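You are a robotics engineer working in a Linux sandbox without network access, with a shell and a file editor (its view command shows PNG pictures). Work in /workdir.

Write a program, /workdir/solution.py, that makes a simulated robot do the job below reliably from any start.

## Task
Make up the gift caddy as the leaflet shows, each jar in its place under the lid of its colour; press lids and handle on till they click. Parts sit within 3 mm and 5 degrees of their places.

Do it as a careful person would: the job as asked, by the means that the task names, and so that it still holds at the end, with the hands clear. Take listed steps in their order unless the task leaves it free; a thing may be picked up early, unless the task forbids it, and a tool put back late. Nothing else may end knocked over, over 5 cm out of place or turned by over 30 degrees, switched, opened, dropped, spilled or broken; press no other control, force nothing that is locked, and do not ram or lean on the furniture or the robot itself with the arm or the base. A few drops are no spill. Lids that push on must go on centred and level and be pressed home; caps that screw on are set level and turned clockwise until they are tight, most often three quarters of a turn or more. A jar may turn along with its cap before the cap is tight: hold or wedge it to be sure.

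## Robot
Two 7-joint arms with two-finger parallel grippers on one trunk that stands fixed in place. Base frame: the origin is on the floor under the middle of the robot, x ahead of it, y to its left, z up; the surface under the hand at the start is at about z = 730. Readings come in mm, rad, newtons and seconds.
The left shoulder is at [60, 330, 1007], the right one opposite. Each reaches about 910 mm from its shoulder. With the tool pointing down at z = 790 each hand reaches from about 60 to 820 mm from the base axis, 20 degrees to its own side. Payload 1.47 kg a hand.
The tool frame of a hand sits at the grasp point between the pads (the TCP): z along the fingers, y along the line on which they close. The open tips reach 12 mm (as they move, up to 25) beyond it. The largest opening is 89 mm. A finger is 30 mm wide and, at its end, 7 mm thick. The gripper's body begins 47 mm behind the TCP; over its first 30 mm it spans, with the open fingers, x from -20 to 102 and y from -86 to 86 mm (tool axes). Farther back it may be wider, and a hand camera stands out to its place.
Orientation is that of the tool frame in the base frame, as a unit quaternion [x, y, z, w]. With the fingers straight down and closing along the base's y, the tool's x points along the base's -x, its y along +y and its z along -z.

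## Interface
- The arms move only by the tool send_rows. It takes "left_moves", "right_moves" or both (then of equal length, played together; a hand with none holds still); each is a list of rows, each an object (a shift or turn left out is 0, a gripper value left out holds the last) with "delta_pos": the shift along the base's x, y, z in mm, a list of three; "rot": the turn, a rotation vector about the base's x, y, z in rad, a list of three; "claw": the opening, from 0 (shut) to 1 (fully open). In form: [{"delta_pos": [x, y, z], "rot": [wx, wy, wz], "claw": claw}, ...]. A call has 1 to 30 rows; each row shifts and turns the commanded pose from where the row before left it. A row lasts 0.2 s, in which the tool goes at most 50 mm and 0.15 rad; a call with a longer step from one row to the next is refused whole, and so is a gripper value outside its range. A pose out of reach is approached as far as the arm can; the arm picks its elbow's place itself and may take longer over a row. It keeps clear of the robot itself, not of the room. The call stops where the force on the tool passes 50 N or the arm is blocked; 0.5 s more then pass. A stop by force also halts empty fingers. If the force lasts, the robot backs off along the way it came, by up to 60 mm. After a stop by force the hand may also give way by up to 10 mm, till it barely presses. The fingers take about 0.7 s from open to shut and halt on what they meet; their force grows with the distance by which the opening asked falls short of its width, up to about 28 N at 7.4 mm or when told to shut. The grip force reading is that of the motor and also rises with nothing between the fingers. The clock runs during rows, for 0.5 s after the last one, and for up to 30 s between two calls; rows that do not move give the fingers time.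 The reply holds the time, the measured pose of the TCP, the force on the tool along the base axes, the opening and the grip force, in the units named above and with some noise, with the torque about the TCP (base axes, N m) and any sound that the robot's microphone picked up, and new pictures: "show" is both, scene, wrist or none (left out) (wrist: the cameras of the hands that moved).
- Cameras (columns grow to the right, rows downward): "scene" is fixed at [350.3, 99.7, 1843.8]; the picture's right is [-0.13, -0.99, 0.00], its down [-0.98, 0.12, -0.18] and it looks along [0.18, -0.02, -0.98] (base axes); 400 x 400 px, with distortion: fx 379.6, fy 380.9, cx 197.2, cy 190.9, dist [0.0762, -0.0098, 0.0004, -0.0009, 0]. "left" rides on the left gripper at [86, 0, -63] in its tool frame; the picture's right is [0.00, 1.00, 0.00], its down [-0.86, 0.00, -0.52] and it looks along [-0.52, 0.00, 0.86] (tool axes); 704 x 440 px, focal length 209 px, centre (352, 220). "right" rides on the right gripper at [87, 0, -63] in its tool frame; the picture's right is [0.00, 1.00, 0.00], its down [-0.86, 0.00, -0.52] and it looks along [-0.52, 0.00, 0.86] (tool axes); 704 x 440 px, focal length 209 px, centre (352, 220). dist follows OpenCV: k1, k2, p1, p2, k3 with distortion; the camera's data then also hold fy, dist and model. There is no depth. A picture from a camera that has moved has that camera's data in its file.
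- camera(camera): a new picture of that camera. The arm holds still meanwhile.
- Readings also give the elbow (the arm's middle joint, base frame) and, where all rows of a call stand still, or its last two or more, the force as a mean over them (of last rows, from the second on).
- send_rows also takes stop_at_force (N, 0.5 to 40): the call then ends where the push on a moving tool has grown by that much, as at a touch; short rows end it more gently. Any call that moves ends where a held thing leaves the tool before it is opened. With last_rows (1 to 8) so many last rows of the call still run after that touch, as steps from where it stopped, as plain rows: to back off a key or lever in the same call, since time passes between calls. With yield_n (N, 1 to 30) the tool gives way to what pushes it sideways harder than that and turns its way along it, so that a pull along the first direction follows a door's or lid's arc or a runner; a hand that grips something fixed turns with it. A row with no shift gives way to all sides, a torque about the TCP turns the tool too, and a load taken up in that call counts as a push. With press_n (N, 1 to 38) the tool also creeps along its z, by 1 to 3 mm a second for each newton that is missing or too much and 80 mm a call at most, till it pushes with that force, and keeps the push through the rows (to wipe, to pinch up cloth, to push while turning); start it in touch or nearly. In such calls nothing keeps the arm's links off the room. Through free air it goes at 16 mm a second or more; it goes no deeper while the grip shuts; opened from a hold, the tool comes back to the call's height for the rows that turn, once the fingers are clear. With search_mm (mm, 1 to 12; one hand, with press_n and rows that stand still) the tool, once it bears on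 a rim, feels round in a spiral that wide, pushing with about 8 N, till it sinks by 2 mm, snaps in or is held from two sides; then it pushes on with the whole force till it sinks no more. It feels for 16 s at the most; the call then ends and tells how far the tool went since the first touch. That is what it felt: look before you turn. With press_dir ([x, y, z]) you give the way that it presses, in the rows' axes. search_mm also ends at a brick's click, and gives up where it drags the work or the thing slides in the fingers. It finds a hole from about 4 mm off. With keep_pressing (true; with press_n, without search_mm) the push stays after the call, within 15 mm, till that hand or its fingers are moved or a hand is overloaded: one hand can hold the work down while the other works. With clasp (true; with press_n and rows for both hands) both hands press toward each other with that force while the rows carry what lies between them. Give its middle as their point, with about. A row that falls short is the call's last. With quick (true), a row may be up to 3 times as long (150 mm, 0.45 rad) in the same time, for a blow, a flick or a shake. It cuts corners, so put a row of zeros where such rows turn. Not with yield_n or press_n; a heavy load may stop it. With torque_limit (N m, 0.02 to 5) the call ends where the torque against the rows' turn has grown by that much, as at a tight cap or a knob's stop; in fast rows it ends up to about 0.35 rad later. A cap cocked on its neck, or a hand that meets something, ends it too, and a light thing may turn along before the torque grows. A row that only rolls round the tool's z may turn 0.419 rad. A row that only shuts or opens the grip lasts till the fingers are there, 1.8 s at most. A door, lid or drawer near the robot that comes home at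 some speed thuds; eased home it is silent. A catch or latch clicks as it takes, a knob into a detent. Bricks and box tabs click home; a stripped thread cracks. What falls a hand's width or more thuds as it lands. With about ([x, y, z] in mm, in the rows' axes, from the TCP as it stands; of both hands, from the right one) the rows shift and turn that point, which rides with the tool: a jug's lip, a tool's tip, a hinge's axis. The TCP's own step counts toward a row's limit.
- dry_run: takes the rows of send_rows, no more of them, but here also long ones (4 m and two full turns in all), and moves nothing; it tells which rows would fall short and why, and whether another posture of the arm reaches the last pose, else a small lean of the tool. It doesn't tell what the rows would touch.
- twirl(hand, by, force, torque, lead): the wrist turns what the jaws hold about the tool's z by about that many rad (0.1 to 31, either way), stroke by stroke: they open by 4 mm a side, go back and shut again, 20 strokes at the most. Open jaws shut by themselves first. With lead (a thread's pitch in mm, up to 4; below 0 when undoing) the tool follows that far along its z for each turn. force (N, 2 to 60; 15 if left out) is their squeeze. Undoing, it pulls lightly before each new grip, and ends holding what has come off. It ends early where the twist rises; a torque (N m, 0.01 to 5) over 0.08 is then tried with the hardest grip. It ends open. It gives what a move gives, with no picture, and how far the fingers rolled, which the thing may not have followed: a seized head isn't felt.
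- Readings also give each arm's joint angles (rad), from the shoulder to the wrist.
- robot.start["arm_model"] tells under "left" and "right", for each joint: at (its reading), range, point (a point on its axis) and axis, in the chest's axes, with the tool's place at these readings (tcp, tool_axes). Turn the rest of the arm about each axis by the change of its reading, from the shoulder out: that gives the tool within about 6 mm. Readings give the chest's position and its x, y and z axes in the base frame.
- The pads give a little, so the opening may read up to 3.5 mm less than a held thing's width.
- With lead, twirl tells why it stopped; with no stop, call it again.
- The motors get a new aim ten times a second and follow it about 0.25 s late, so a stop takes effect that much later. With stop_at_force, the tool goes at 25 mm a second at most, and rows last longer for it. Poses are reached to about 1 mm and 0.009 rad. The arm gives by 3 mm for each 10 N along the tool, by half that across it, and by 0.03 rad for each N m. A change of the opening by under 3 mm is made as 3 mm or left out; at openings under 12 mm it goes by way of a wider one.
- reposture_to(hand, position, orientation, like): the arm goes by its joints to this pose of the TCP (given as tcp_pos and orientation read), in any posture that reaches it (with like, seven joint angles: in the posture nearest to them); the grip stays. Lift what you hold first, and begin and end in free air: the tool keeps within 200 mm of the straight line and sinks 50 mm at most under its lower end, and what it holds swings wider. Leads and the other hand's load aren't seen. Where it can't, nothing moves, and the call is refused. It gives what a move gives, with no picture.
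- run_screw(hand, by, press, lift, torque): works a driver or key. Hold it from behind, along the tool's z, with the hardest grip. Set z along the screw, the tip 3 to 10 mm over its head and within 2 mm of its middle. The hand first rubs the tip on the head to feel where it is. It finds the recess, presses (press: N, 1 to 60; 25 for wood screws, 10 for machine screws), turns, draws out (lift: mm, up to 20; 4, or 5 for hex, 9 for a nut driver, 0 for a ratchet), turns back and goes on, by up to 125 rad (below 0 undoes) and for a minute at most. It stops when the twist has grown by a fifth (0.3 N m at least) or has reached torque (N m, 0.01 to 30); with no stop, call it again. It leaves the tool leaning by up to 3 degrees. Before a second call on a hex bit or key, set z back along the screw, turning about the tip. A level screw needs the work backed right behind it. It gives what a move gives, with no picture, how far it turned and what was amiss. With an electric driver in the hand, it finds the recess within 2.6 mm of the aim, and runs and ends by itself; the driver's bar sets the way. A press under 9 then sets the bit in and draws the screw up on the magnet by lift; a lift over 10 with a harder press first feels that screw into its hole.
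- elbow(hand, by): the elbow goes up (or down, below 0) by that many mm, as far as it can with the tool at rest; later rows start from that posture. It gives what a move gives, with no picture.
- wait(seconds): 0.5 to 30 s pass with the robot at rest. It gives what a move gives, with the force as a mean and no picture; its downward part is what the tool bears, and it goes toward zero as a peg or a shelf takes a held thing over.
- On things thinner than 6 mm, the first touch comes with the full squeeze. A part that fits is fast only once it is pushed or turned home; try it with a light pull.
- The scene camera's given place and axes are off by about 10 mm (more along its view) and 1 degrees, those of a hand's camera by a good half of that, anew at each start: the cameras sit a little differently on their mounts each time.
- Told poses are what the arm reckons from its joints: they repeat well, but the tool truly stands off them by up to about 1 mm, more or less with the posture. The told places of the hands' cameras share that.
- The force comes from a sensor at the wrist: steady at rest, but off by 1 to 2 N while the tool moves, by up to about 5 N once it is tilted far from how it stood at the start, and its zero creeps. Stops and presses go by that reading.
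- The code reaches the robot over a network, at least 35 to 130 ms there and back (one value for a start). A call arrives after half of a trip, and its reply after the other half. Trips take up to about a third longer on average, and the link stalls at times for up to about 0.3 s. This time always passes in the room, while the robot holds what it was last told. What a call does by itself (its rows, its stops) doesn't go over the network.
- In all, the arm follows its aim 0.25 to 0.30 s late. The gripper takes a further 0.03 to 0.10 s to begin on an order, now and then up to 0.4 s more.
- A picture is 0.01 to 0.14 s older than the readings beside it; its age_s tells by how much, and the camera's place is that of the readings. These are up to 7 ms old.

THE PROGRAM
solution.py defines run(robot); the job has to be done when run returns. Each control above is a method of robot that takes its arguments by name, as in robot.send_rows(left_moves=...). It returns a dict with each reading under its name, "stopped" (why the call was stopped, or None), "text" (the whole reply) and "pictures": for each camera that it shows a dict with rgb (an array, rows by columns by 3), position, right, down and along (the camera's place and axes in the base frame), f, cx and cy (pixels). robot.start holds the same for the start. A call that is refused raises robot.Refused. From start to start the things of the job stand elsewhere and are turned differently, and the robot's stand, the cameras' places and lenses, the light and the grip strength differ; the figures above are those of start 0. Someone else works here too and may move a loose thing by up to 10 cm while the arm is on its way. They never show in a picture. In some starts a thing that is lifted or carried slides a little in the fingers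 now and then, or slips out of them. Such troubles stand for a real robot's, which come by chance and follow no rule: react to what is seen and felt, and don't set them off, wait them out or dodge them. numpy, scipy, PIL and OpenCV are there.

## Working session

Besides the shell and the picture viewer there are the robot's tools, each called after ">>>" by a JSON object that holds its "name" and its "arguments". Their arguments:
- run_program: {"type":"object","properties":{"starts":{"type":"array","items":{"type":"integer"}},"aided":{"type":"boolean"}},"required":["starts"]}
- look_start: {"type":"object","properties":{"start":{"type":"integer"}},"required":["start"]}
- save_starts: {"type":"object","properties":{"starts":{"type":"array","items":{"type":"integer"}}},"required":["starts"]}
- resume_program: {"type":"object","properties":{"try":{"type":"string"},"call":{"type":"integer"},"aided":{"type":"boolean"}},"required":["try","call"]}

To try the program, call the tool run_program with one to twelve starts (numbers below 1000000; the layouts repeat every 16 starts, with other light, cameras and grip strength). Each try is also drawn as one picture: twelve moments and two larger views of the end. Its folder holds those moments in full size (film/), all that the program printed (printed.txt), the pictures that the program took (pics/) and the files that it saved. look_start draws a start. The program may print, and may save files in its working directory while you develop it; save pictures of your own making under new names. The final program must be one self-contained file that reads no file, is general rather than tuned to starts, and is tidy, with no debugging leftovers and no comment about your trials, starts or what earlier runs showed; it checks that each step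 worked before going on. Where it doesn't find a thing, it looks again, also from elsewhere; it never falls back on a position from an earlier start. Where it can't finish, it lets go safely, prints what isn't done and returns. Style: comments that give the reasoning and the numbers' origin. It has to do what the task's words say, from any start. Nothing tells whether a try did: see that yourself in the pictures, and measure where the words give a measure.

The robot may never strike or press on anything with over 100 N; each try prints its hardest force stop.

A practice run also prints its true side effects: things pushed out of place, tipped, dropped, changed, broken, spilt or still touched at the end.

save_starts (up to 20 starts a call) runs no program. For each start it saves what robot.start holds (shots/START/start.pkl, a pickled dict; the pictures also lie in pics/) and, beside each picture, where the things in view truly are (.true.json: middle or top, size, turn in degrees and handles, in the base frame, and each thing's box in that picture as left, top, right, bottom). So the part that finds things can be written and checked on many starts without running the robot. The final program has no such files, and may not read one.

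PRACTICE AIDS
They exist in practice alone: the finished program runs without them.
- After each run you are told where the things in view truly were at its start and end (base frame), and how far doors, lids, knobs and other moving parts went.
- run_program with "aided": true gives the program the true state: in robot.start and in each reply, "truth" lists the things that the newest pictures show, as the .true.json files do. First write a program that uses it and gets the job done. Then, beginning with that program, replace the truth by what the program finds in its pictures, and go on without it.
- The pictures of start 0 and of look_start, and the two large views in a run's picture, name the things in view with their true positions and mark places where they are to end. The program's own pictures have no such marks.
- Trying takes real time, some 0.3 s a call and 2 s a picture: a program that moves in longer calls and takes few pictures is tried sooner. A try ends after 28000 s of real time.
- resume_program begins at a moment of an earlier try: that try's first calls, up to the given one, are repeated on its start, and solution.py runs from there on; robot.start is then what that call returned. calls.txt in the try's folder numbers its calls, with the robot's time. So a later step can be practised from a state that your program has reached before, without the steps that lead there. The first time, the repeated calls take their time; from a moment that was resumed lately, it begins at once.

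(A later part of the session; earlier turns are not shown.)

```bash
cd /workdir && sed -n 1,420p solution.py
```

```text
"""Makes up the gift caddy in the leaflet's order: long divider, short dividers, jars, lids, card, handle.

Both hand cameras first look over the table. That reveals their true mounts, and the kit is found by
laying each part's edges on the pictures. Then each part is looked at from close by, gripped by the
hand that can best bring it to its place, looked at again over the caddy, set in by feel and checked.
What has been moved or has slipped is searched for, set upright if need be, and taken anew.

Lengths are in mm, forces in N and angles in degrees unless told otherwise. Poses are in the base frame.
"""

import contextlib
import dataclasses
import functools
import itertools

import cv2
import numpy as np
from scipy import fft
from scipy.optimize import least_squares, linear_sum_assignment
from scipy.spatial.transform import Rotation

X, Y, UP = np.eye(3)
inverse = np.linalg.inv


# ---------------------------------------------------------------- poses (4 x 4, mm and degrees)

def pose(place=(0, 0, 0), axes=np.eye(3)):
    T = np.eye(4)
    T[:3, :3], T[:3, 3] = axes, place
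    return T


def spin(axis, degrees):
    return Rotation.from_rotvec(np.radians(degrees) * np.asarray(axis, float)).as_matrix()


def standing(x, y, z, yaw=0.0):
    return pose((x, y, z), spin(UP, yaw))


def shifted(T, by):
    return pose(T[:3, 3] + by, T[:3, :3])


def raised(T, by):
    return shifted(T, by * UP)


def backed(T, by):
    """A tool's pose drawn back between its pads: straight up if they stand upright, and the more
    along the fingers the flatter they lie."""
    up = UP - T[2, 1] * T[:3, 1]
    return shifted(T, by * unit(up - (1 - np.linalg.norm(up)) * T[:3, 2]))


def swung(axis, degrees, pivot):
    """A turn about an axis through the pivot."""
    R = spin(axis, degrees)
    return pose(pivot - R @ pivot, R)


def carry(T, points):
    """Points moved by T; columns beyond the third ride along unchanged."""
    points = np.array(points, float)
    points[..., :3] = points[..., :3] @ T[:3, :3].T + T[:3, 3]
    return points


def turn_between(A, B):
    """The rotation vector (base axes, rad) that takes A's axes to B's."""
    return Rotation.from_matrix(B[:3, :3] @ A[:3, :3].T).as_rotvec()


def between(A, B, share):
    turn = Rotation.from_rotvec(share * turn_between(A, B)).as_matrix()
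    return pose(A[:3, 3] + share * (B[:3, 3] - A[:3, 3]), turn @ A[:3, :3])


def steps_between(A, B, length):
    """How many steps lead from A to B if each goes at most that many mm, or 3 mrad for each mm."""
    return int(max(np.linalg.norm(B[:3, 3] - A[:3, 3]), np.linalg.norm(turn_between(A, B)) / 0.003) / length) + 1


def yaw_of(T):
    return np.degrees(np.arctan2(T[1, 0], T[0, 0]))


def tilt_of(T):
    """By how many degrees the z axis is off the upright."""
    return np.degrees(np.arccos(np.clip(T[2, 2], -1, 1)))


def wrapped(degrees):
    return (degrees + 180) % 360 - 180


def unit(v):
    return v / (np.linalg.norm(v, axis=-1, keepdims=True) + 1e-12)


def tool_axes(yaw, tilt, roll=0):
    """Fingers down with the camera toward yaw; tilt leans the tips that way, roll sideways."""
    return spin(UP, yaw) @ spin(Y, -tilt) @ spin(X, 180 + roll)


# ---------------------------------------------------------------- arm kinematics

class Linkage:
    """The joints of one arm, from the model that the robot tells at the start."""

    def __init__(self, start, side):
        model = start["arm_model"][side]
        chest = pose(start["chest position"], np.array(start["chest axes"]).T)
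        self.zero, self.limits = np.array(model["at"]), np.array(model["range"])
        self.points = carry(chest, model["point"])
        self.axes = unit(np.array(model["axis"]) @ chest[:3, :3].T)
        self.tool = chest @ pose(model["tcp"], np.array(model["tool_axes"]).T)
        self.shoulder = self.points[0]
        # The wrist joint sits behind the TCP and to one side of the tool's axis.
        wrist = carry(inverse(self.tool), self.points[5])
        self.wrist_back, self.wrist_aside = -wrist[2], np.hypot(wrist[0], wrist[1])
        # How far to the left the elbow may go; until the room is known, no farther than the shoulders.
        self.leftmost = abs(self.shoulder[1]) - 5

    def forward(self, q):
        """The tool's pose, and a point and the direction of each joint's axis."""
        turns = Rotation.from_rotvec(self.axes * (q - self.zero)[:, None]).as_matrix()
        R, t = np.eye(3), np.zeros(3)
        points, axes = np.empty((7, 3)), np.empty((7, 3))
        for i, turn in enumerate(turns):
            points[i], axes[i] = R @ self.points[i] + t, R @ self.axes[i]
            R = R @ turn
            t = points[i] - R @ self.points[i]
        return pose(t, R) @ self.tool, points, axes

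    def stretch(self, T):
        """The least distance from shoulder to wrist joint with which the tool takes this pose."""
        out = T[:3, 3] - self.wrist_back * T[:3, 2] - self.shoulder
        along = out @ T[:3, 2]
        return np.hypot(along, np.linalg.norm(out - along * T[:3, 2]) - self.wrist_aside)

    def follow(self, q, goal, elbow_normal=None):
        """Joints for goal by least joint motion from q, as the robot follows rows; None if there
        are none. With elbow_normal the elbow is also brought into the plane across that."""
        for _ in range(40):
            T, points, axes = self.forward(q)
            # Lengths in metres, so that they weigh about as much as the angles.
            J = np.vstack([np.cross(axes, T[:3, 3] - points).T / 1000, axes.T])
            miss = np.r_[(goal[:3, 3] - T[:3, 3]) / 1000, turn_between(T, goal)]
            arrived = np.linalg.norm(miss) < 5e-4
            if elbow_normal is not None:
                swing = np.cross(axes, points[3] - points) @ elbow_normal * (np.arange(7) < 3)
                J = np.vstack([J, swing / 1000])
                miss = np.r_[miss, (self.shoulder - points[3]) @ elbow_normal / 1000]
            if arrived and np.linalg.norm(miss) < 2e-3:
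                inside = (q > self.limits[:, 0] + 0.05) & (q < self.limits[:, 1] - 0.05)
                return q if inside.all() else None
            step = J.T @ np.linalg.solve(J @ J.T + 1e-5 * np.eye(len(J)), miss)
            q = q + step * min(1, 0.4 / np.abs(step).max())
        return None

    def postures(self, goal):
        """Joints for goal with the elbow up, and then with it leaning more and more to the right,
        away from the wall along the table's left side."""
        out = goal[:3, 3] - self.wrist_back * goal[:3, 2] - self.shoulder
        bearing = np.degrees(np.arctan2(out[1], out[0]))
        roll = wrapped(np.degrees(np.arctan2(goal[0, 1], -goal[1, 1])) - bearing)
        sense = np.sign(self.axes[0, 2])
        guess = np.array([sense * np.radians(bearing), 0.4, 0, 1.8, 0, 1.0, -sense * np.radians(roll)])
        for lean in (0, 8, 16, 26, 38):
            q = self.follow(guess, goal, spin(unit(out), lean) @ unit(np.cross(UP, out)))
            # If it leans, it leans well over: from a nearly upright upper arm it would swing wildly.
            if q is not None and self.forward(q)[1][3, 1] < self.leftmost and (lean == 0 or abs(q[1]) > 0.55):
                if abs(q[2]) > np.pi / 2:
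                    # Half a turn of joints 1 and 3 with joint 2 mirrored is the same posture, off the limits.
                    q[:3] = q[0] - np.pi * np.sign(q[0]), -q[1], q[2] - np.pi * np.sign(q[2])
                yield q


# ---------------------------------------------------------------- solids and shapes

class Solid:
    """A box, or a cylinder along its own z, given by its pose and half sizes."""

    def __init__(self, T, half, is_round=False):
        self.T, self.half, self.is_round = T, np.array(half, float), is_round
        self.reach = np.linalg.norm(half)

    def placed(self, T):
        return Solid(T @ self.T, self.half, self.is_round)

    def distance(self, points):
        """How far each point lies outside (below 0: inside)."""
        p = np.abs((points - self.T[:3, 3]) @ self.T[:3, :3])
        if self.is_round:
            over = np.c_[np.hypot(p[:, 0], p[:, 1]), p[:, 2]] - self.half[1:]
        else:
            over = p - self.half
        return np.linalg.norm(np.maximum(over, 0), axis=1) + np.minimum(over.max(axis=1), 0)

    def entry(self, eye, points, grow=0.0):
        """After what share of the way from the eye to each point the solid, grown by some mm, is
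        met; 1 if it isn't."""
        half = self.half + grow
        start = (eye - self.T[:3, 3]) @ self.T[:3, :3]
        way = (points - eye) @ self.T[:3, :3] + 1e-9
        a, b = (-half - start) / way, (half - start) / way
        enter, leave = np.minimum(a, b), np.maximum(a, b)
        if self.is_round:
            speed = (way[:, :2] ** 2).sum(axis=1)
            nearest = -(way[:, :2] @ start[:2]) / speed
            inside = nearest ** 2 - (start[:2] @ start[:2] - half[0] ** 2) / speed
            chord = np.where(inside > 0, np.sqrt(np.abs(inside)), -1.0)
            enter[:, 0], leave[:, 0] = nearest - chord, nearest + chord
        enter = enter.max(axis=1).clip(0, 1)
        return np.where(enter < leave.min(axis=1), enter, 1)

    def hides(self, eye, points, grow=0.0):
        return self.entry(eye, points, grow) < 1

    def stretched(self, points):
        """Points of the cube from -1 to 1, taken to their places on the solid."""
        if self.is_round:
            points = np.c_[unit(points[:, :2]) * np.abs(points[:, :2]).max(axis=1, keepdims=True), points[:, 2]]
        return carry(self.T, points * self.half)

    def skin(self, spacing):
        """Points all over the surface, its edges included."""
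        grid = np.array(list(itertools.product(*[np.linspace(-1, 1, int(2 * h / spacing) + 2) for h in self.half])))
        return self.stretched(grid[np.abs(grid).max(axis=1) == 1])

    def coat(self, spacing, axes=(0, 1, 2)):
        """The faces across the given axes, in patches: rows of a patch's middle and of the way
        that it faces, which is as long as its area."""
        rows = []
        for axis, sign in itertools.product(axes, (1, -1)):
            counts = np.where(np.arange(3) == axis, 1, np.ceil(2 * self.half / spacing)).astype(int)
            cells = (2 * np.array(list(np.ndindex(*counts))) + 1) / counts - 1
            cells[:, axis] = sign
            facing = unit(cells * ((1, 1, 0) if self.is_round and axis < 2 else np.arange(3) == axis))
            area = np.prod(2 * self.half / counts) / (2 * self.half[axis]) * (np.pi / 4 if self.is_round else 1)
            rows.append(np.c_[self.stretched(cells), area * facing @ self.T[:3, :3].T])
        return np.vstack(rows)


def clearance(skin, solids, enough=30.0):
    """The least gap, up to `enough`, between solids and a body given as rows of point and radius."""
    points, radii = skin[:, :3], skin[:, 3]
    middle = points.mean(axis=0)
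    extent = (np.linalg.norm(points - middle, axis=1) + radii).max() + enough
    near = [solid for solid in solids if np.linalg.norm(solid.T[:3, 3] - middle) < extent + solid.reach]
    return min([(solid.distance(points) - radii).min() for solid in near] + [enough])


def box(x, y, z):
    """A box by its (low, high) along each axis."""
    bounds = np.array([x, y, z], float)
    return Solid(pose(bounds.mean(axis=1)), np.abs(bounds[:, 1] - bounds[:, 0]) / 2)


def cylinder(radius, low, high):
    return tube(radius, (0, 0, low), (0, 0, high))


def tube(radius, a, b):
    """A cylinder from point a to point b."""
    way = np.subtract(b, a, dtype=float)
    axes = Rotation.align_vectors([way], [UP])[0].as_matrix()
    return Solid(pose(a + way / 2, axes), (radius, radius, np.linalg.norm(way) / 2), True)


def ring(count):
    """Cosines and sines of angles spread evenly round a circle."""
    angles = np.linspace(0, 2 * np.pi, count, endpoint=False)
    return np.c_[np.cos(angles), np.sin(angles)]


# An edge is a table with a row every few mm: a point, the direction of the edge there, and a
# radius. With a radius the row stands for the outline of a rod round that line, which lies
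# elsewhere for each viewpoint; the radius's sign tells the side.

def line(*corners, spacing=3.0):
    rows = []
    for a, b in zip(np.array(corners[:-1], float), np.array(corners[1:], float)):
        count = max(1, int(np.linalg.norm(b - a) / spacing))
        rows += [np.r_[a + (b - a) * (i + 0.5) / count, unit(b - a), 0] for i in range(count)]
    return np.array(rows)


def rectangle(x, y, z, spacing=3.0):
    return line(*[(x[i], y[j], z) for i, j in ((0, 0), (1, 0), (1, 1), (0, 1), (0, 0))], spacing=spacing)


def circle(radius, z, x=0.0, y=0.0, spacing=3.0):
    count = int(2 * np.pi * radius / spacing)
    return np.array([(x + radius * c, y + radius * s, z, -s, c, 0, 0) for c, s in ring(count)])


def rod(radius, *corners):
    axis = line(*corners)[:, :6]
    return np.vstack([np.c_[axis, np.full(len(axis), side * radius)] for side in (1, -1)])


class Shape:
    """What a kind of thing fills (solids), which edges it shows, and what of it can't be seen
    through (all of it, unless told), in its own frame."""

    def __init__(self, solids, edges, opaque=None):
        self.solids, self.edges, self.opaque = solids, np.vstack(edges), opaque or solids

    def skin(self):
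        """Rows of a point on its surface and a radius of 0."""
        return np.pad(np.vstack([solid.skin(12) for solid in self.solids]), ((0, 0), (0, 1)))

    def middle(self):
        return self.skin[:, :3].mean(axis=0)

    def __add__(self, other):
        return Shape(self.solids + other.solids, [self.edges, other.edges])

    def moved(self, T):
        edges = np.c_[carry(T, self.edges[:, :3]), self.edges[:, 3:6] @ T[:3, :3].T, self.edges[:, 6]]
        return Shape(self.at(T), [edges], [solid.placed(T) for solid in self.opaque])

    def at(self, T):
        return [solid.placed(T) for solid in self.solids]

    def resting(self, axes, height=0):
        """The pose with these axes in which its middle is over the origin, its lowest point at that height."""
        points = self.skin[:, :3] @ axes.T
        low, high = points.min(axis=0), points.max(axis=0)
        return pose((*-(low + high)[:2] / 2, height - low[2]), axes)


# ---------------------------------------------------------------- the kit
# Each thing's frame has its origin in the middle of its underside, z up. Flat parts and the handle
# run along their x. The caddy's x points away from its card pocket. Sizes are measured on the parts.

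TABLE = 730.0
STAND_FLOOR = 4.0       # dividers, card and handle wait in stands, this far above the table


def plate(length, thick, height, notches=(), from_top=True, printed=()):
    """A flat part on edge; each notch is 5 mm wide and reaches half way through its height."""
    a, b = length / 2, thick / 2
    ends = [-a] + [x + side * 2.5 for x in notches for side in (-1, 1)] + [a]
    cut, whole = (height, 0) if from_top else (0, height)
    edges = [line((x, -b, z), (x, b, z), spacing=1) for x in (-a, a) for z in (0, height)]
    for y in (-b, b):
        edges += [line((-a, y, cut), (-a, y, whole), (a, y, whole), (a, y, cut))]
        edges += [line((x0, y, cut), (x1, y, cut)) for x0, x1 in zip(ends[::2], ends[1::2])]
        edges += [line((x, y, cut), (x, y, height / 2)) for x in ends[1:-1]]
    return Shape([box((-a, a), (-b, b), (0, height))], edges + list(printed))


def block(x, y, z):
    """A box with all its edges."""
    posts = [line((i, j, z[0]), (i, j, z[1])) for i in x for j in y]
    return Shape([box(x, y, z)], posts + [rectangle(x, y, level) for level in z])


LONG_DIVIDER = plate(210, 4, 40, (-36, 36))
SHORT_DIVIDER = plate(138, 4, 40, (0,), from_top=False)
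RACK_POSTS = 12.0
RACK = Shape([box((-65, 65), (-55, 55), (-STAND_FLOOR, 0))]
             + [box((s * 40, s * 62), (-52, 52), (0, RACK_POSTS)) for s in (1, -1)],
             [rectangle((-65, 65), (-55, 55), -2)])
RACK_SLOTS = (LONG_DIVIDER, pose((0, 40, 0))), (SHORT_DIVIDER, pose()), (SHORT_DIVIDER, pose((0, -40, 0)))
CARD = plate(70, 3, 68)                         # printed on its -y face
CARD_STAND = block((-30, 30), (-12, 12), (-STAND_FLOOR, 14.5))

FLOOR, RIM = 6.0, 46.0                          # heights of the caddy's floor and of its walls
SOCKET_Y, SOCKET_TOP = 123.0, 40.0
POCKET_FLOOR, POCKET_TOP = 4.0, 20.0
CADDY = Shape(
    [box((-76, 76), (-112, 112), (0, FLOOR))]
    + [box((s * 70, s * 76), (-112, 112), (0, RIM)) for s in (1, -1)]
    + [box((-76, 76), (s * 106, s * 112), (0, RIM)) for s in (1, -1)]
    + [box((-11, 11), (s * 112, s * 134), (0, SOCKET_TOP)) for s in (1, -1)]
    + [box((-84, -81), (-40, 40), (0, POCKET_TOP))],
    [rectangle((-76, 76), (-112, 112), RIM), rectangle((-70, 70), (-106, 106), RIM),
     rectangle((-76, 76), (-112, 112), 0, spacing=6)]
    + [line((x, y, 0), (x, y, RIM)) for x in (-76, 76) for y in (-112, 112)]
    + [line((-11, s * 112, SOCKET_TOP), (-11, s * 134, SOCKET_TOP), (11, s * 134, SOCKET_TOP),
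            (11, s * 112, SOCKET_TOP)) for s in (1, -1)]
    + [circle(5.8, SOCKET_TOP, y=s * SOCKET_Y) for s in (1, -1)])

JAR_RADIUS, JAR_HEIGHT = 27.2, 70.0
BAND = (31.0, 56.5)                             # the coloured label round the clear jar
LYING_JAR = Shape([cylinder(JAR_RADIUS, 0, 58), cylinder(24.3, 58, JAR_HEIGHT)],
                  [circle(JAR_RADIUS, z) for z in BAND] + [rod(JAR_RADIUS, (0, 0, BAND[0]), (0, 0, BAND[1]))],
                  [cylinder(JAR_RADIUS, BAND[0], BAND[1] - 0.5)])
# Its clear rim and foot show only from above.
JAR, UPTURNED_JAR = (Shape(LYING_JAR.solids, [LYING_JAR.edges, circle(radius, z, spacing=2)], LYING_JAR.opaque)
                     for radius, z in ((24.3, JAR_HEIGHT), (27, 0)))
CRACKERS = cylinder(16, 57, 58).coat(4, [2])    # where its filling is seen from above, either way up

# A lid is 58 by 14 mm; its edges are rounded, so its outline lies a little inside that.
LID_HEIGHT = 14.0
LID = Shape([cylinder(28.2, 0, 13)], [circle(28.8, 12.8, spacing=2), circle(28.3, 0)])

BAR = 135.5                                     # height of the handle's grip


def bow(bend=34.5, wire=4.8):
    """The handle's two bent rods, each from a foot up and over to the grip."""
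    arc = [(SOCKET_Y - bend + bend * np.cos(a), 0, BAR - bend + bend * np.sin(a)) for a in np.linspace(0, np.pi / 2, 5)]
    half = np.array([(SOCKET_Y, 0, 0), *arc, (43, 0, BAR)])
    sides = half, half * (-1, 1, 1)
    solids = [tube(wire, a, b) for side in sides for a, b in zip(side, side[1:])]
    edges = [rod(wire, *side) for side in sides] + [circle(wire, 0, x=side[0, 0], spacing=1.5) for side in sides]
    return Shape(solids, edges)


HANDLE = bow() + block((-43, 43), (-7.7, 7.7), (BAR - 7.7, BAR + 7.7))
HANDLE_STAND = Shape(
    [box((-140, 140), (-15, 15), (-STAND_FLOOR, 0))] + [tube(12, (x, 0, 0), (x, 0, 35.5)) for x in (-123, 123)],
```

>>> {"name": "run_program", "arguments": {"starts": [118,119,120,121,122,123,124,125,126,127,128,129]}}

```text
start 118: the program ran to its end; ended at 856 s after 438 calls; force stops 0; side effects: none; picture: runs/053_start118/film.png
truly, at the start (base frame, mm): gift caddy middle [735.0, 73.0, 753.0], turned -101.0 degrees; long divider middle [590.0, 80.0, 754.0], turned -90.0 degrees; short divider middle [510.0, 80.0, 754.0], turned -90.0 degrees; short divider middle [550.0, 80.0, 754.0], turned -90.0 degrees; red cracker jar middle [744.0, 431.0, 765.0], turned 136.0 degrees; yellow cracker jar middle [444.0, 419.0, 765.0], turned -30.0 degrees; green cracker jar middle [928.0, 368.0, 765.0], turned -70.0 degrees; pink cracker jar middle [446.0, 277.0, 765.0], turned 62.0 degrees; blue cracker jar middle [685.0, 289.0, 765.0], turned -120.0 degrees; orange cracker jar middle [538.0, 451.0, 765.0], turned -163.0 degrees; gift card middle [810.0, 325.0, 768.0], turned -90.0 degrees; red jar lid middle [723.0, -157.0, 737.0], turned 45.0 degrees; yellow jar lid middle [359.0, -149.0, 737.0], turned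 -102.0 degrees; green jar lid middle [381.0, 89.0, 737.0], turned -79.0 degrees; pink jar lid middle [499.0, -214.0, 737.0], turned 156.0 degrees; blue jar lid middle [593.0, -172.0, 737.0], turned 49.0 degrees
truly, at the end (base frame, mm): gift caddy middle [729.0, 70.0, 753.0], turned -102.0 degrees; long divider middle [732.0, 69.0, 756.0], turned -102.0 degrees; short divider middle [725.0, 34.0, 756.0], turned -11.0 degrees; short divider middle [740.0, 104.0, 756.0], turned -12.0 degrees; red cracker jar middle [783.0, 132.0, 771.0], turned 90.0 degrees; yellow cracker jar middle [768.0, 61.0, 771.0], turned -76.0 degrees; green cracker jar middle [754.0, -8.0, 771.0], turned -71.0 degrees; pink cracker jar middle [712.0, 146.0, 771.0], turned 62.0 degrees; blue cracker jar middle [699.0, 76.0, 771.0], turned 180.0 degrees; orange cracker jar middle [682.0, 5.0, 771.0], turned 120.0 degrees; gift card middle [656.0, 85.0, 768.0], turned -102.0 degrees; red jar lid middle [783.0, 132.0, 803.0], turned 46.0 degrees; yellow jar lid middle [768.0, 61.0, 803.0], turned -103.0 degrees; green jar lid middle [754.0, -8.0, 803.0], turned -95.0 degrees; pink jar lid middle [712.0, 146.0, 803.0], turned 139.0 degrees; blue jar lid middle [699.0, 76.0, 803.0], turned 34.0 degrees
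Trying again: the long divider doesn't go into its slot.
Trying again: the red jar slipped out of the fingers.
Trying again: the green lid caught on the jar's rim.

start 119: the program ran to its end; ended at 724 s after 386 calls; force stops 0; side effects: none; picture: runs/053_start119/film.png
truly, at the start (base frame, mm): gift caddy middle [700.0, 83.0, 753.0], turned -96.0 degrees; long divider middle [590.0, 80.0, 754.0], turned -90.0 degrees; short divider middle [510.0, 80.0, 754.0], turned -90.0 degrees; short divider middle [550.0, 80.0, 754.0], turned -90.0 degrees; red cracker jar middle [864.0, 458.0, 765.0], turned 160.0 degrees; yellow cracker jar middle [541.0, 260.0, 765.0], turned -174.0 degrees; green cracker jar middle [680.0, 339.0, 765.0], turned -125.0 degrees; pink cracker jar middle [400.0, 126.0, 765.0], turned 169.0 degrees; blue cracker jar middle [571.0, 351.0, 765.0], turned -151.0 degrees; orange cracker jar middle [454.0, 290.0, 765.0], turned 171.0 degrees; gift card middle [810.0, 325.0, 768.0], turned -90.0 degrees; red jar lid middle [399.0, -79.0, 737.0], turned -95.0 degrees; yellow jar lid middle [457.0, -198.0, 737.0], turned 22.0 degrees; green jar lid middle [505.0, -98.0, 737.0], turned 51.0 degrees; pink jar lid middle [806.0, -129.0, 737.0], turned 115.0 degrees; blue jar lid middle [716.0, -106.0, 737.0], turned -94.0 degrees
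truly, at the end (base frame, mm): gift caddy middle [697.0, 87.0, 753.0], turned -96.0 degrees; long divider middle [702.0, 86.0, 756.0], turned -96.0 degrees; short divider middle [698.0, 51.0, 756.0], turned -6.0 degrees; short divider middle [706.0, 122.0, 756.0], turned -6.0 degrees; red cracker jar middle [744.0, 155.0, 771.0], turned 131.0 degrees; yellow cracker jar middle [737.0, 82.0, 771.0], turned 157.0 degrees; green cracker jar middle [730.0, 11.0, 771.0], turned -170.0 degrees; pink cracker jar middle [673.0, 161.0, 771.0], turned -176.0 degrees; blue cracker jar middle [667.0, 91.0, 771.0], turned 164.0 degrees; orange cracker jar middle [658.0, 19.0, 771.0], turned 140.0 degrees; gift card middle [623.0, 93.0, 768.0], turned -96.0 degrees; red jar lid middle [744.0, 155.0, 803.0], turned -73.0 degrees; yellow jar lid middle [737.0, 82.0, 803.0], turned 21.0 degrees; green jar lid middle [730.0, 11.0, 803.0], turned 66.0 degrees; pink jar lid middle [673.0, 161.0, 803.0], turned 131.0 degrees; blue jar lid middle [667.0, 91.0, 803.0], turned -94.0 degrees
Trying again: the red lid slipped out of the fingers.

start 120: the program ran to its end; ended at 726 s after 401 calls; force stops 0; side effects: none; picture: runs/053_start120/film.png
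truly, at the start (base frame, mm): gift caddy middle [734.0, 100.0, 753.0], turned -92.0 degrees; long divider middle [590.0, 80.0, 754.0], turned -90.0 degrees; short divider middle [510.0, 80.0, 754.0], turned -90.0 degrees; short divider middle [550.0, 80.0, 754.0], turned -90.0 degrees; red cracker jar middle [889.0, 402.0, 765.0], turned -137.0 degrees; yellow cracker jar middle [399.0, 158.0, 765.0], turned 164.0 degrees; green cracker jar middle [631.0, 436.0, 765.0], turned -26.0 degrees; pink cracker jar middle [572.0, 254.0, 765.0], turned 169.0 degrees; blue cracker jar middle [461.0, 344.0, 765.0], turned 160.0 degrees; orange cracker jar middle [680.0, 310.0, 765.0], turned -126.0 degrees; gift card middle [810.0, 325.0, 768.0], turned -90.0 degrees; red jar lid middle [517.0, -90.0, 737.0], turned 31.0 degrees; yellow jar lid middle [636.0, -184.0, 737.0], turned -102.0 degrees; green jar lid middle [721.0, -169.0, 737.0], turned 91.0 degrees; pink jar lid middle [395.0, 27.0, 737.0], turned -55.0 degrees; blue jar lid middle [817.0, -145.0, 737.0], turned 59.0 degrees
truly, at the end (base frame, mm): gift caddy middle [731.0, 103.0, 753.0], turned -92.0 degrees; long divider middle [735.0, 102.0, 756.0], turned -92.0 degrees; short divider middle [734.0, 67.0, 756.0], turned -2.0 degrees; short divider middle [737.0, 139.0, 756.0], turned -3.0 degrees; red cracker jar middle [774.0, 174.0, 771.0], turned -151.0 degrees; yellow cracker jar middle [771.0, 101.0, 771.0], turned 164.0 degrees; green cracker jar middle [769.0, 30.0, 771.0], turned -87.0 degrees; pink cracker jar middle [702.0, 176.0, 771.0], turned 170.0 degrees; blue cracker jar middle [700.0, 106.0, 771.0], turned 114.0 degrees; orange cracker jar middle [696.0, 32.0, 771.0], turned -171.0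 degrees; gift card middle [656.0, 106.0, 768.0], turned -92.0 degrees; red jar lid middle [774.0, 174.0, 803.0], turned 61.0 degrees; yellow jar lid middle [771.0, 101.0, 803.0], turned -102.0 degrees; green jar lid middle [769.0, 30.0, 803.0], turned 106.0 degrees; pink jar lid middle [702.0, 176.0, 803.0], turned -54.0 degrees; blue jar lid middle [700.0, 106.0, 803.0], turned 92.0 degrees

start 121: the program ran to its end; ended at 712 s after 373 calls; force stops 0; side effects: none; picture: runs/053_start121/film.png
truly, at the start (base frame, mm): gift caddy middle [737.0, 179.0, 753.0], turned -97.0 degrees; long divider middle [590.0, 180.0, 754.0], turned -90.0 degrees; short divider middle [510.0, 180.0, 754.0], turned -90.0 degrees; short divider middle [550.0, 180.0, 754.0], turned -90.0 degrees; red cracker jar middle [397.0, 261.0, 765.0], turned 0.0 degrees; yellow cracker jar middle [710.0, 534.0, 765.0], turned 124.0 degrees; green cracker jar middle [859.0, 511.0, 765.0], turned 79.0 degrees; pink cracker jar middle [577.0, 481.0, 765.0], turned 89.0 degrees; blue cracker jar middle [520.0, 363.0, 765.0], turned -21.0 degrees; orange cracker jar middle [689.0, 382.0, 765.0], turned -6.0 degrees; gift card middle [810.0, 425.0, 768.0], turned -90.0 degrees; red jar lid middle [563.0, -35.0, 737.0], turned 126.0 degrees; yellow jar lid middle [827.0, -58.0, 737.0], turned 18.0 degrees; green jar lid middle [537.0, 58.0, 737.0], turned -107.0 degrees; pink jar lid middle [370.0, 106.0, 737.0], turned 13.0 degrees; blue jar lid middle [695.0, -25.0, 737.0], turned -94.0 degrees
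truly, at the end (base frame, mm): gift caddy middle [735.0, 181.0, 753.0], turned -97.0 degrees; long divider middle [739.0, 180.0, 756.0], turned -97.0 degrees; short divider middle [735.0, 145.0, 756.0], turned -6.0 degrees; short divider middle [743.0, 216.0, 756.0], turned -7.0 degrees; red cracker jar middle [782.0, 247.0, 771.0], turned 30.0 degrees; yellow cracker jar middle [773.0, 176.0, 771.0], turned 64.0 degrees; green cracker jar middle [767.0, 105.0, 771.0], turned 79.0 degrees; pink cracker jar middle [711.0, 256.0, 771.0], turned 74.0 degrees; blue cracker jar middle [703.0, 185.0, 771.0], turned 25.0 degrees; orange cracker jar middle [694.0, 114.0, 771.0], turned -52.0 degrees; gift card middle [661.0, 190.0, 768.0], turned -97.0 degrees; red jar lid middle [782.0, 247.0, 803.0], turned 141.0 degrees; yellow jar lid middle [773.0, 176.0, 803.0], turned 78.0 degrees; green jar lid middle [767.0, 105.0, 803.0], turned -107.0 degrees; pink jar lid middle [711.0, 256.0, 803.0], turned 12.0 degrees; blue jar lid middle [703.0, 185.0, 803.0], turned -124.0 degrees

start 122: the program ran to its end; ended at 698 s after 360 calls; force stops 0; side effects: none; picture: runs/053_start122/film.png
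truly, at the start (base frame, mm): gift caddy middle [716.0, 80.0, 753.0], turned -90.0 degrees; long divider middle [590.0, 80.0, 754.0], turned -90.0 degrees; short divider middle [510.0, 80.0, 754.0], turned -90.0 degrees; short divider middle [550.0, 80.0, 754.0], turned -90.0 degrees; red cracker jar middle [738.0, 269.0, 765.0], turned -142.0 degrees; yellow cracker jar middle [705.0, 433.0, 765.0], turned -54.0 degrees; green cracker jar middle [882.0, 439.0, 765.0], turned 31.0 degrees; pink cracker jar middle [548.0, 372.0, 765.0], turned 120.0 degrees; blue cracker jar middle [451.0, 433.0, 765.0], turned 26.0 degrees; orange cracker jar middle [382.0, 155.0, 765.0], turned 13.0 degrees; gift card middle [810.0, 325.0, 768.0], turned -90.0 degrees; red jar lid middle [407.0, -86.0, 737.0], turned -165.0 degrees; yellow jar lid middle [753.0, -155.0, 737.0], turned 104.0 degrees; green jar lid middle [434.0, 6.0, 737.0], turned -84.0 degrees; pink jar lid middle [655.0, -119.0, 737.0], turned -88.0 degrees; blue jar lid middle [555.0, -162.0, 737.0], turned -159.0 degrees
truly, at the end (base frame, mm): gift caddy middle [714.0, 79.0, 753.0], turned -90.0 degrees; long divider middle [718.0, 79.0, 756.0], turned -90.0 degrees; short divider middle [718.0, 43.0, 756.0], turned 0.0 degrees; short divider middle [718.0, 114.0, 756.0], turned 0.0 degrees; red cracker jar middle [753.0, 150.0, 771.0], turned -142.0 degrees; yellow cracker jar middle [754.0, 79.0, 771.0], turned -130.0 degrees; green cracker jar middle [755.0, 8.0, 771.0], turned 31.0 degrees; pink cracker jar middle [683.0, 150.0, 771.0], turned 106.0 degrees; blue cracker jar middle [682.0, 79.0, 771.0], turned -33.0 degrees; orange cracker jar middle [682.0, 8.0, 771.0], turned -4.0 degrees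; gift card middle [639.0, 78.0, 768.0], turned -90.0 degrees; red jar lid middle [753.0, 150.0, 803.0], turned -166.0 degrees; yellow jar lid middle [754.0, 79.0, 803.0], turned 133.0 degrees; green jar lid middle [755.0, 8.0, 803.0], turned -84.0 degrees; pink jar lid middle [683.0, 150.0, 803.0], turned -71.0 degrees; blue jar lid middle [682.0, 79.0, 803.0], turned -158.0 degrees

start 123: the program ran to its end; ended at 760 s after 392 calls; force stops 0; side effects: none; picture: runs/053_start123/film.png
truly, at the start (base frame, mm): gift caddy middle [725.0, 120.0, 753.0], turned -80.0 degrees; long divider middle [590.0, 130.0, 754.0], turned -90.0 degrees; short divider middle [510.0, 130.0, 754.0], turned -90.0 degrees; short divider middle [550.0, 130.0, 754.0], turned -90.0 degrees; red cracker jar middle [553.0, 287.0, 765.0], turned 68.0 degrees; yellow cracker jar middle [423.0, 244.0, 765.0], turned 3.0 degrees; green cracker jar middle [787.0, 517.0, 765.0], turned 150.0 degrees; pink cracker jar middle [604.0, 466.0, 765.0], turned 106.0 degrees; blue cracker jar middle [562.0, 382.0, 765.0], turned -111.0 degrees; orange cracker jar middle [382.0, 350.0, 765.0], turned -29.0 degrees; gift card middle [810.0, 375.0, 768.0], turned -90.0 degrees; red jar lid middle [561.0, -161.0, 737.0], turned -93.0 degrees; yellow jar lid middle [564.0, -70.0, 737.0], turned 153.0 degrees; green jar lid middle [378.0, -108.0, 737.0], turned -171.0 degrees; pink jar lid middle [419.0, 106.0, 737.0], turned 166.0 degrees; blue jar lid middle [843.0, -91.0, 737.0], turned 175.0 degrees
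truly, at the end (base frame, mm): gift caddy middle [707.0, 124.0, 753.0], turned -99.0 degrees; long divider middle [711.0, 123.0, 756.0], turned -99.0 degrees; short divider middle [706.0, 88.0, 756.0], turned -8.0 degrees; short divider middle [717.0, 159.0, 756.0], turned -9.0 degrees; red cracker jar middle [758.0, 189.0, 771.0], turned 69.0 degrees; yellow cracker jar middle [747.0, 118.0, 771.0], turned -29.0 degrees; green cracker jar middle [736.0, 46.0, 771.0], turned 135.0 degrees; pink cracker jar middle [686.0, 199.0, 771.0], turned 76.0 degrees; blue cracker jar middle [677.0, 128.0, 771.0], turned -172.0 degrees; orange cracker jar middle [665.0, 58.0, 771.0], turned -74.0 degrees; gift card middle [633.0, 135.0, 768.0], turned -99.0 degrees; red jar lid middle [758.0, 189.0, 803.0], turned -79.0 degrees; yellow jar lid middle [747.0, 118.0, 803.0], turned 137.0 degrees; green jar lid middle [736.0, 46.0, 803.0], turned -170.0 degrees; pink jar lid middle [686.0, 199.0, 803.0], turned -178.0 degrees; blue jar lid middle [677.0, 128.0, 803.0], turned -156.0 degrees

start 124: the program ran to its end; ended at 686 s after 350 calls; force stops 0; side effects: none; picture: runs/053_start124/film.png
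truly, at the start (base frame, mm): gift caddy middle [733.0, 85.0, 753.0], turned -96.0 degrees; long divider middle [590.0, 80.0, 754.0], turned -90.0 degrees; short divider middle [510.0, 80.0, 754.0], turned -90.0 degrees; short divider middle [550.0, 80.0, 754.0], turned -90.0 degrees; red cracker jar middle [712.0, 303.0, 765.0], turned -167.0 degrees; yellow cracker jar middle [450.0, 312.0, 765.0], turned -145.0 degrees; green cracker jar middle [784.0, 411.0, 765.0], turned 126.0 degrees; pink cracker jar middle [530.0, 210.0, 765.0], turned 67.0 degrees; blue cracker jar middle [574.0, 298.0, 765.0], turned -85.0 degrees; orange cracker jar middle [621.0, 405.0, 765.0], turned -119.0 degrees; gift card middle [810.0, 325.0, 768.0], turned -90.0 degrees; red jar lid middle [372.0, 31.0, 737.0], turned 52.0 degrees; yellow jar lid middle [737.0, -133.0, 737.0], turned 112.0 degrees; green jar lid middle [563.0, -89.0, 737.0], turned -108.0 degrees; pink jar lid middle [433.0, -116.0, 737.0], turned -53.0 degrees; blue jar lid middle [645.0, -146.0, 737.0], turned -91.0 degrees
truly, at the end (base frame, mm): gift caddy middle [730.0, 88.0, 753.0], turned -96.0 degrees; long divider middle [734.0, 87.0, 756.0], turned -96.0 degrees; short divider middle [731.0, 51.0, 756.0], turned -6.0 degrees; short divider middle [738.0, 123.0, 756.0], turned -7.0 degrees; red cracker jar middle [778.0, 156.0, 771.0], turned 179.0 degrees; yellow cracker jar middle [770.0, 83.0, 771.0], turned 170.0 degrees; green cracker jar middle [763.0, 12.0, 771.0], turned 82.0 degrees; pink cracker jar middle [705.0, 163.0, 771.0], turned 67.0 degrees; blue cracker jar middle [698.0, 91.0, 771.0], turned -130.0 degrees; orange cracker jar middle [691.0, 19.0, 771.0], turned -164.0 degrees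; gift card middle [656.0, 95.0, 768.0], turned -96.0 degrees; red jar lid middle [778.0, 156.0, 803.0], turned 83.0 degrees; yellow jar lid middle [770.0, 83.0, 803.0], turned 127.0 degrees; green jar lid middle [763.0, 12.0, 803.0], turned -108.0 degrees; pink jar lid middle [705.0, 163.0, 803.0], turned -53.0 degrees; blue jar lid middle [698.0, 91.0, 803.0], turned -96.0 degrees

start 125: the program ran to its end; ended at 740 s after 371 calls; force stops 0; side effects: none; picture: runs/053_start125/film.png
truly, at the start (base frame, mm): gift caddy middle [738.0, 155.0, 753.0], turned -97.0 degrees; long divider middle [590.0, 130.0, 754.0], turned -90.0 degrees; short divider middle [510.0, 130.0, 754.0], turned -90.0 degrees; short divider middle [550.0, 130.0, 754.0], turned -90.0 degrees; red cracker jar middle [746.0, 390.0, 765.0], turned -150.0 degrees; yellow cracker jar middle [653.0, 508.0, 765.0], turned -56.0 degrees; green cracker jar middle [893.0, 452.0, 765.0], turned 14.0 degrees; pink cracker jar middle [495.0, 448.0, 765.0], turned 44.0 degrees; blue cracker jar middle [658.0, 350.0, 765.0], turned 74.0 degrees; orange cracker jar middle [452.0, 248.0, 765.0], turned -175.0 degrees; gift card middle [810.0, 375.0, 768.0], turned -90.0 degrees; red jar lid middle [717.0, -40.0, 737.0], turned 14.0 degrees; yellow jar lid middle [783.0, -158.0, 737.0], turned 165.0 degrees; green jar lid middle [612.0, -153.0, 737.0], turned -109.0 degrees; pink jar lid middle [386.0, -52.0, 737.0], turned 114.0 degrees; blue jar lid middle [600.0, -311.0, 737.0], turned -88.0 degrees
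truly, at the end (base frame, mm): gift caddy middle [736.0, 158.0, 753.0], turned -98.0 degrees; long divider middle [740.0, 157.0, 756.0], turned -98.0 degrees; short divider middle [735.0, 122.0, 756.0], turned -8.0 degrees; short divider middle [745.0, 193.0, 756.0], turned -8.0 degrees; red cracker jar middle [786.0, 224.0, 771.0], turned -150.0 degrees; yellow cracker jar middle [775.0, 151.0, 771.0], turned -57.0 degrees; green cracker jar middle [766.0, 82.0, 771.0], turned 13.0 degrees; pink cracker jar middle [714.0, 233.0, 771.0], turned 29.0 degrees; blue cracker jar middle [704.0, 162.0, 771.0], turned 14.0 degrees; orange cracker jar middle [694.0, 89.0, 771.0], turned 152.0 degrees; gift card middle [662.0, 168.0, 768.0], turned -98.0 degrees; red jar lid middle [786.0, 224.0, 803.0], turned 43.0 degrees; yellow jar lid middle [775.0, 151.0, 803.0], turned -151.0 degrees; green jar lid middle [766.0, 82.0, 803.0], turned -79.0 degrees; pink jar lid middle [714.0, 233.0, 803.0], turned 114.0 degrees; blue jar lid middle [704.0, 162.0, 803.0], turned -13.0 degrees

start 126: the program ran to its end; ended at 1018 s after 493 calls; force stops 0; side effects: none; picture: runs/053_start126/film.png
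truly, at the start (base frame, mm): gift caddy middle [733.0, 122.0, 753.0], turned -105.0 degrees; long divider middle [590.0, 80.0, 754.0], turned -90.0 degrees; short divider middle [510.0, 80.0, 754.0], turned -90.0 degrees; short divider middle [550.0, 80.0, 754.0], turned -90.0 degrees; red cracker jar middle [573.0, 292.0, 765.0], turned 87.0 degrees; yellow cracker jar middle [536.0, 431.0, 765.0], turned -161.0 degrees; green cracker jar middle [754.0, 421.0, 765.0], turned 136.0 degrees; pink cracker jar middle [411.0, 224.0, 765.0], turned 113.0 degrees; blue cracker jar middle [656.0, 367.0, 765.0], turned 68.0 degrees; orange cracker jar middle [445.0, 325.0, 765.0], turned 159.0 degrees; gift card middle [810.0, 325.0, 768.0], turned -90.0 degrees; red jar lid middle [396.0, -126.0, 737.0], turned -172.0 degrees; yellow jar lid middle [721.0, -210.0, 737.0], turned -84.0 degrees; green jar lid middle [426.0, 43.0, 737.0], turned 0.0 degrees; pink jar lid middle [781.0, -112.0, 737.0], turned -133.0 degrees; blue jar lid middle [885.0, -198.0, 737.0], turned -55.0 degrees
truly, at the end (base frame, mm): gift caddy middle [727.0, 121.0, 753.0], turned -106.0 degrees; long divider middle [731.0, 120.0, 756.0], turned -106.0 degrees; short divider middle [722.0, 85.0, 756.0], turned -15.0 degrees; short divider middle [741.0, 154.0, 756.0], turned -16.0 degrees; red cracker jar middle [787.0, 179.0, 771.0], turned 72.0 degrees; yellow cracker jar middle [766.0, 110.0, 771.0], turned -146.0 degrees; green cracker jar middle [747.0, 41.0, 771.0], turned -13.0 degrees; pink cracker jar middle [716.0, 200.0, 771.0], turned 113.0 degrees; blue cracker jar middle [698.0, 129.0, 771.0], turned 99.0 degrees; orange cracker jar middle [677.0, 59.0, 771.0], turned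 130.0 degrees; gift card middle [655.0, 141.0, 768.0], turned -105.0 degrees; red jar lid middle [787.0, 179.0, 803.0], turned -142.0 degrees; yellow jar lid middle [766.0, 110.0, 803.0], turned -25.0 degrees; green jar lid middle [747.0, 41.0, 803.0], turned -15.0 degrees; pink jar lid middle [716.0, 200.0, 803.0], turned -119.0 degrees; blue jar lid middle [698.0, 129.0, 803.0], turned -24.0 degrees
Trying again: the second short divider doesn't go into its slot.
Trying again: the green jar slipped out of the fingers.
Trying again: the card has been moved.
Trying again: the fingers missed the card.

start 127: the program ran to its end; ended at 713 s after 379 calls; force stops 0; side effects: none; picture: runs/053_start127/film.png
truly, at the start (base frame, mm): gift caddy middle [697.0, 50.0, 753.0], turned -90.0 degrees; long divider middle [590.0, 30.0, 754.0], turned -90.0 degrees; short divider middle [510.0, 30.0, 754.0], turned -90.0 degrees; short divider middle [550.0, 30.0, 754.0], turned -90.0 degrees; red cracker jar middle [725.0, 355.0, 765.0], turned -52.0 degrees; yellow cracker jar middle [590.0, 410.0, 765.0], turned -143.0 degrees; green cracker jar middle [333.0, 291.0, 765.0], turned 134.0 degrees; pink cracker jar middle [397.0, 136.0, 765.0], turned -106.0 degrees; blue cracker jar middle [645.0, 248.0, 765.0], turned 46.0 degrees; orange cracker jar middle [491.0, 214.0, 765.0], turned 22.0 degrees; gift card middle [810.0, 275.0, 768.0], turned -90.0 degrees; red jar lid middle [639.0, -143.0, 737.0], turned 11.0 degrees; yellow jar lid middle [532.0, -262.0, 737.0], turned 164.0 degrees; green jar lid middle [397.0, 38.0, 737.0], turned -62.0 degrees; pink jar lid middle [631.0, -269.0, 737.0], turned 82.0 degrees; blue jar lid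 middle [775.0, -161.0, 737.0], turned 121.0 degrees
truly, at the end (base frame, mm): gift caddy middle [695.0, 51.0, 753.0], turned -90.0 degrees; long divider middle [699.0, 52.0, 756.0], turned -90.0 degrees; short divider middle [699.0, 16.0, 756.0], turned 1.0 degrees; short divider middle [699.0, 88.0, 756.0], turned 0.0 degrees; red cracker jar middle [735.0, 124.0, 771.0], turned -114.0 degrees; yellow cracker jar middle [734.0, 52.0, 771.0], turned -98.0 degrees; green cracker jar middle [735.0, -21.0, 771.0], turned -1.0 degrees; pink cracker jar middle [663.0, 123.0, 771.0], turned -93.0 degrees; blue cracker jar middle [663.0, 51.0, 771.0], turned 15.0 degrees; orange cracker jar middle [663.0, -21.0, 771.0], turned 22.0 degrees; gift card middle [620.0, 52.0, 768.0], turned -89.0 degrees; red jar lid middle [735.0, 124.0, 803.0], turned 10.0 degrees; yellow jar lid middle [734.0, 52.0, 803.0], turned -166.0 degrees; green jar lid middle [735.0, -21.0, 803.0], turned -64.0 degrees; pink jar lid middle [663.0, 123.0, 803.0], turned 110.0 degrees; blue jar lid middle [663.0, 51.0, 803.0], turned 149.0 degrees

start 128: the program ran to its end; ended at 785 s after 421 calls; force stops 0; side effects: none; picture: runs/053_start128/film.png
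truly, at the start (base frame, mm): gift caddy middle [716.0, 80.0, 753.0], turned -90.0 degrees; long divider middle [590.0, 80.0, 754.0], turned -90.0 degrees; short divider middle [510.0, 80.0, 754.0], turned -90.0 degrees; short divider middle [550.0, 80.0, 754.0], turned -90.0 degrees; red cracker jar middle [742.0, 268.0, 765.0], turned 173.0 degrees; yellow cracker jar middle [538.0, 293.0, 765.0], turned -156.0 degrees; green cracker jar middle [659.0, 391.0, 765.0], turned 43.0 degrees; pink cracker jar middle [633.0, 262.0, 765.0], turned 178.0 degrees; blue cracker jar middle [431.0, 234.0, 765.0], turned -166.0 degrees; orange cracker jar middle [491.0, 425.0, 765.0], turned -156.0 degrees; gift card middle [810.0, 325.0, 768.0], turned -90.0 degrees; red jar lid middle [449.0, -240.0, 737.0], turned -152.0 degrees; yellow jar lid middle [844.0, -209.0, 737.0], turned 31.0 degrees; green jar lid middle [594.0, -104.0, 737.0], turned -96.0 degrees; pink jar lid middle [408.0, -28.0, 737.0], turned 45.0 degrees; blue jar lid middle [723.0, -121.0, 737.0], turned -73.0 degrees
truly, at the end (base frame, mm): gift caddy middle [714.0, 82.0, 753.0], turned -91.0 degrees; long divider middle [718.0, 82.0, 756.0], turned -91.0 degrees; short divider middle [718.0, 46.0, 756.0], turned -1.0 degrees; short divider middle [719.0, 118.0, 756.0], turned -1.0 degrees; red cracker jar middle [755.0, 153.0, 771.0], turned 172.0 degrees; yellow cracker jar middle [754.0, 83.0, 771.0], turned 158.0 degrees; green cracker jar middle [754.0, 10.0, 771.0], turned -3.0 degrees; pink cracker jar middle [683.0, 155.0, 771.0], turned 177.0 degrees; blue cracker jar middle [683.0, 84.0, 771.0], turned 164.0 degrees; orange cracker jar middle [682.0, 10.0, 771.0], turned 145.0 degrees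; gift card middle [640.0, 83.0, 768.0], turned -91.0 degrees; red jar lid middle [755.0, 153.0, 803.0], turned -122.0 degrees; yellow jar lid middle [754.0, 83.0, 803.0], turned 104.0 degrees; green jar lid middle [754.0, 10.0, 803.0], turned -97.0 degrees; pink jar lid middle [683.0, 155.0, 803.0], turned 44.0 degrees; blue jar lid middle [683.0, 84.0, 803.0], turned -43.0 degrees
Trying again: the fingers missed the orange lid.
Trying again: the orange lid has been moved.

start 129: the program ran to its end; ended at 726 s after 379 calls; force stops 0; side effects: none; picture: runs/053_start129/film.png
truly, at the start (base frame, mm): gift caddy middle [732.0, 98.0, 753.0], turned -100.0 degrees; long divider middle [590.0, 80.0, 754.0], turned -90.0 degrees; short divider middle [510.0, 80.0, 754.0], turned -90.0 degrees; short divider middle [550.0, 80.0, 754.0], turned -90.0 degrees; red cracker jar middle [879.0, 427.0, 765.0], turned 43.0 degrees; yellow cracker jar middle [732.0, 437.0, 765.0], turned -165.0 degrees; green cracker jar middle [565.0, 259.0, 765.0], turned -34.0 degrees; pink cracker jar middle [427.0, 251.0, 765.0], turned 176.0 degrees; blue cracker jar middle [623.0, 368.0, 765.0], turned 138.0 degrees; orange cracker jar middle [523.0, 385.0, 765.0], turned -31.0 degrees; gift card middle [810.0, 325.0, 768.0], turned -90.0 degrees; red jar lid middle [464.0, -176.0, 737.0], turned -158.0 degrees; yellow jar lid middle [583.0, -216.0, 737.0], turned 41.0 degrees; green jar lid middle [423.0, 170.0, 737.0], turned -13.0 degrees; pink jar lid middle [442.0, 78.0, 737.0], turned -85.0 degrees; blue jar lid middle [622.0, -111.0, 737.0], turned 149.0 degrees
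truly, at the end (base frame, mm): gift caddy middle [730.0, 101.0, 753.0], turned -99.0 degrees; long divider middle [734.0, 100.0, 756.0], turned -99.0 degrees; short divider middle [729.0, 64.0, 756.0], turned -9.0 degrees; short divider middle [740.0, 136.0, 756.0], turned -10.0 degrees; red cracker jar middle [782.0, 165.0, 771.0], turned 44.0 degrees; yellow cracker jar middle [770.0, 94.0, 771.0], turned 104.0 degrees; green cracker jar middle [760.0, 24.0, 771.0], turned -49.0 degrees; pink cracker jar middle [712.0, 178.0, 771.0], turned 176.0 degrees; blue cracker jar middle [700.0, 105.0, 771.0], turned 93.0 degrees; orange cracker jar middle [687.0, 35.0, 771.0], turned -77.0 degrees; gift card middle [655.0, 112.0, 768.0], turned -100.0 degrees; red jar lid middle [782.0, 165.0, 803.0], turned -128.0 degrees; yellow jar lid middle [770.0, 94.0, 803.0], turned 56.0 degrees; green jar lid middle [760.0, 24.0, 803.0], turned -28.0 degrees; pink jar lid middle [712.0, 178.0, 803.0], turned -69.0 degrees; blue jar lid middle [700.0, 105.0, 803.0], turned 149.0 degrees
```

```bash
cd /workdir && cp solution.py old/solution_053.py && cp -r src old/src_053 && cat tmp/endt.py && head -3 tmp/e040.txt && cat tmp/endf.py && ls runs/053_start118 && cat runs/053_start118/printed.txt
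```

```text
import re,sys,numpy as np
sys.path.insert(0,'.')
from ev import devs
np.set_printoptions(precision=1,suppress=True)
N=['gift caddy','long divider','short divider','short divider']+[c+' cracker jar' for c in 'red yellow green pink blue orange'.split()]+['gift card']
for line in open(sys.argv[1]):
    s,yaw,*v=line.split(); v=np.array(v,float).reshape(-1,2); Z=[753,756,756,756]+[771]*6+[768]
    T=[dict(name=n,centre=[*p,z],yaw=float(yaw)) for n,p,z in zip(N,v,Z)]
    D=devs(T); n,x=max(D,key=lambda a:np.linalg.norm(a[1])); print(s,n,x,round(np.linalg.norm(x),1))
83 -92 707 98 712 98 711 62 713 134 749 169 747 97 746 24 678 171 677 98 674 28 632 100
84 -91 717 28 721 28 721 -8 722 64 757 100 756 28 756 -45 685 100 685 30 683 -44 642 31
85 -89 714 77 719 77 719 41 719 113 754 149 755 78 757 7 682 148 683 77 684 5 640 76
import sys,glob,cv2,numpy as np
tiles=[]
for d in sorted(glob.glob(f'runs/{sys.argv[1]}*'),key=lambda d:int(d.split('start')[1])):
    im=cv2.imread(sorted(glob.glob(d+'/film/*.png'))[-1]); H,W=im.shape[:2]
    hsv=cv2.cvtColor(im,cv2.COLOR_BGR2HSV)
    # centre on the biggest blue patch
    m=((hsv[...,0]>100)&(hsv[...,0]<118)&(hsv[...,1]>110)&(hsv[...,2]>50)).astype(np.uint8)
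    g=((hsv[...,0]>50)&(hsv[...,0]<75)&(hsv[...,1]>110)&(hsv[...,2]>40)).astype(np.uint8)
    n,l,st,c=cv2.connectedComponentsWithStats(m); sc=[min(st[i,4],400)*g[max(0,int(c[i,1])-50):int(c[i,1])+50,max(0,int(c[i,0])-50):int(c[i,0])+50].sum() for i in range(1,n)]
    x,y=c[1+np.argmax(sc)] if sc else (W/2,H/2); r=int(W*0.19)
    t=cv2.resize(cv2.getRectSubPix(im,(2*r,2*r),(float(x+r*.15),float(y-r*.1))),(400,400),interpolation=cv2.INTER_CUBIC)
    cv2.putText(t,d.split('_')[1],(5,20),0,0.7,(0,255,255),2); tiles.append(t)
print(W,H)
while len(tiles)%4: tiles.append(tiles[0]*0)
cv2.imwrite('tmp/endf.png',np.vstack([np.hstack(tiles[i:i+4]) for i in range(0,len(tiles),4)]))
calls.txt
film
film.png
pics
printed.txt
solution.py
Trying again: the long divider doesn't go into its slot.
Trying again: the red jar slipped out of the fingers.
Trying again: the green lid caught on the jar's rim.
```

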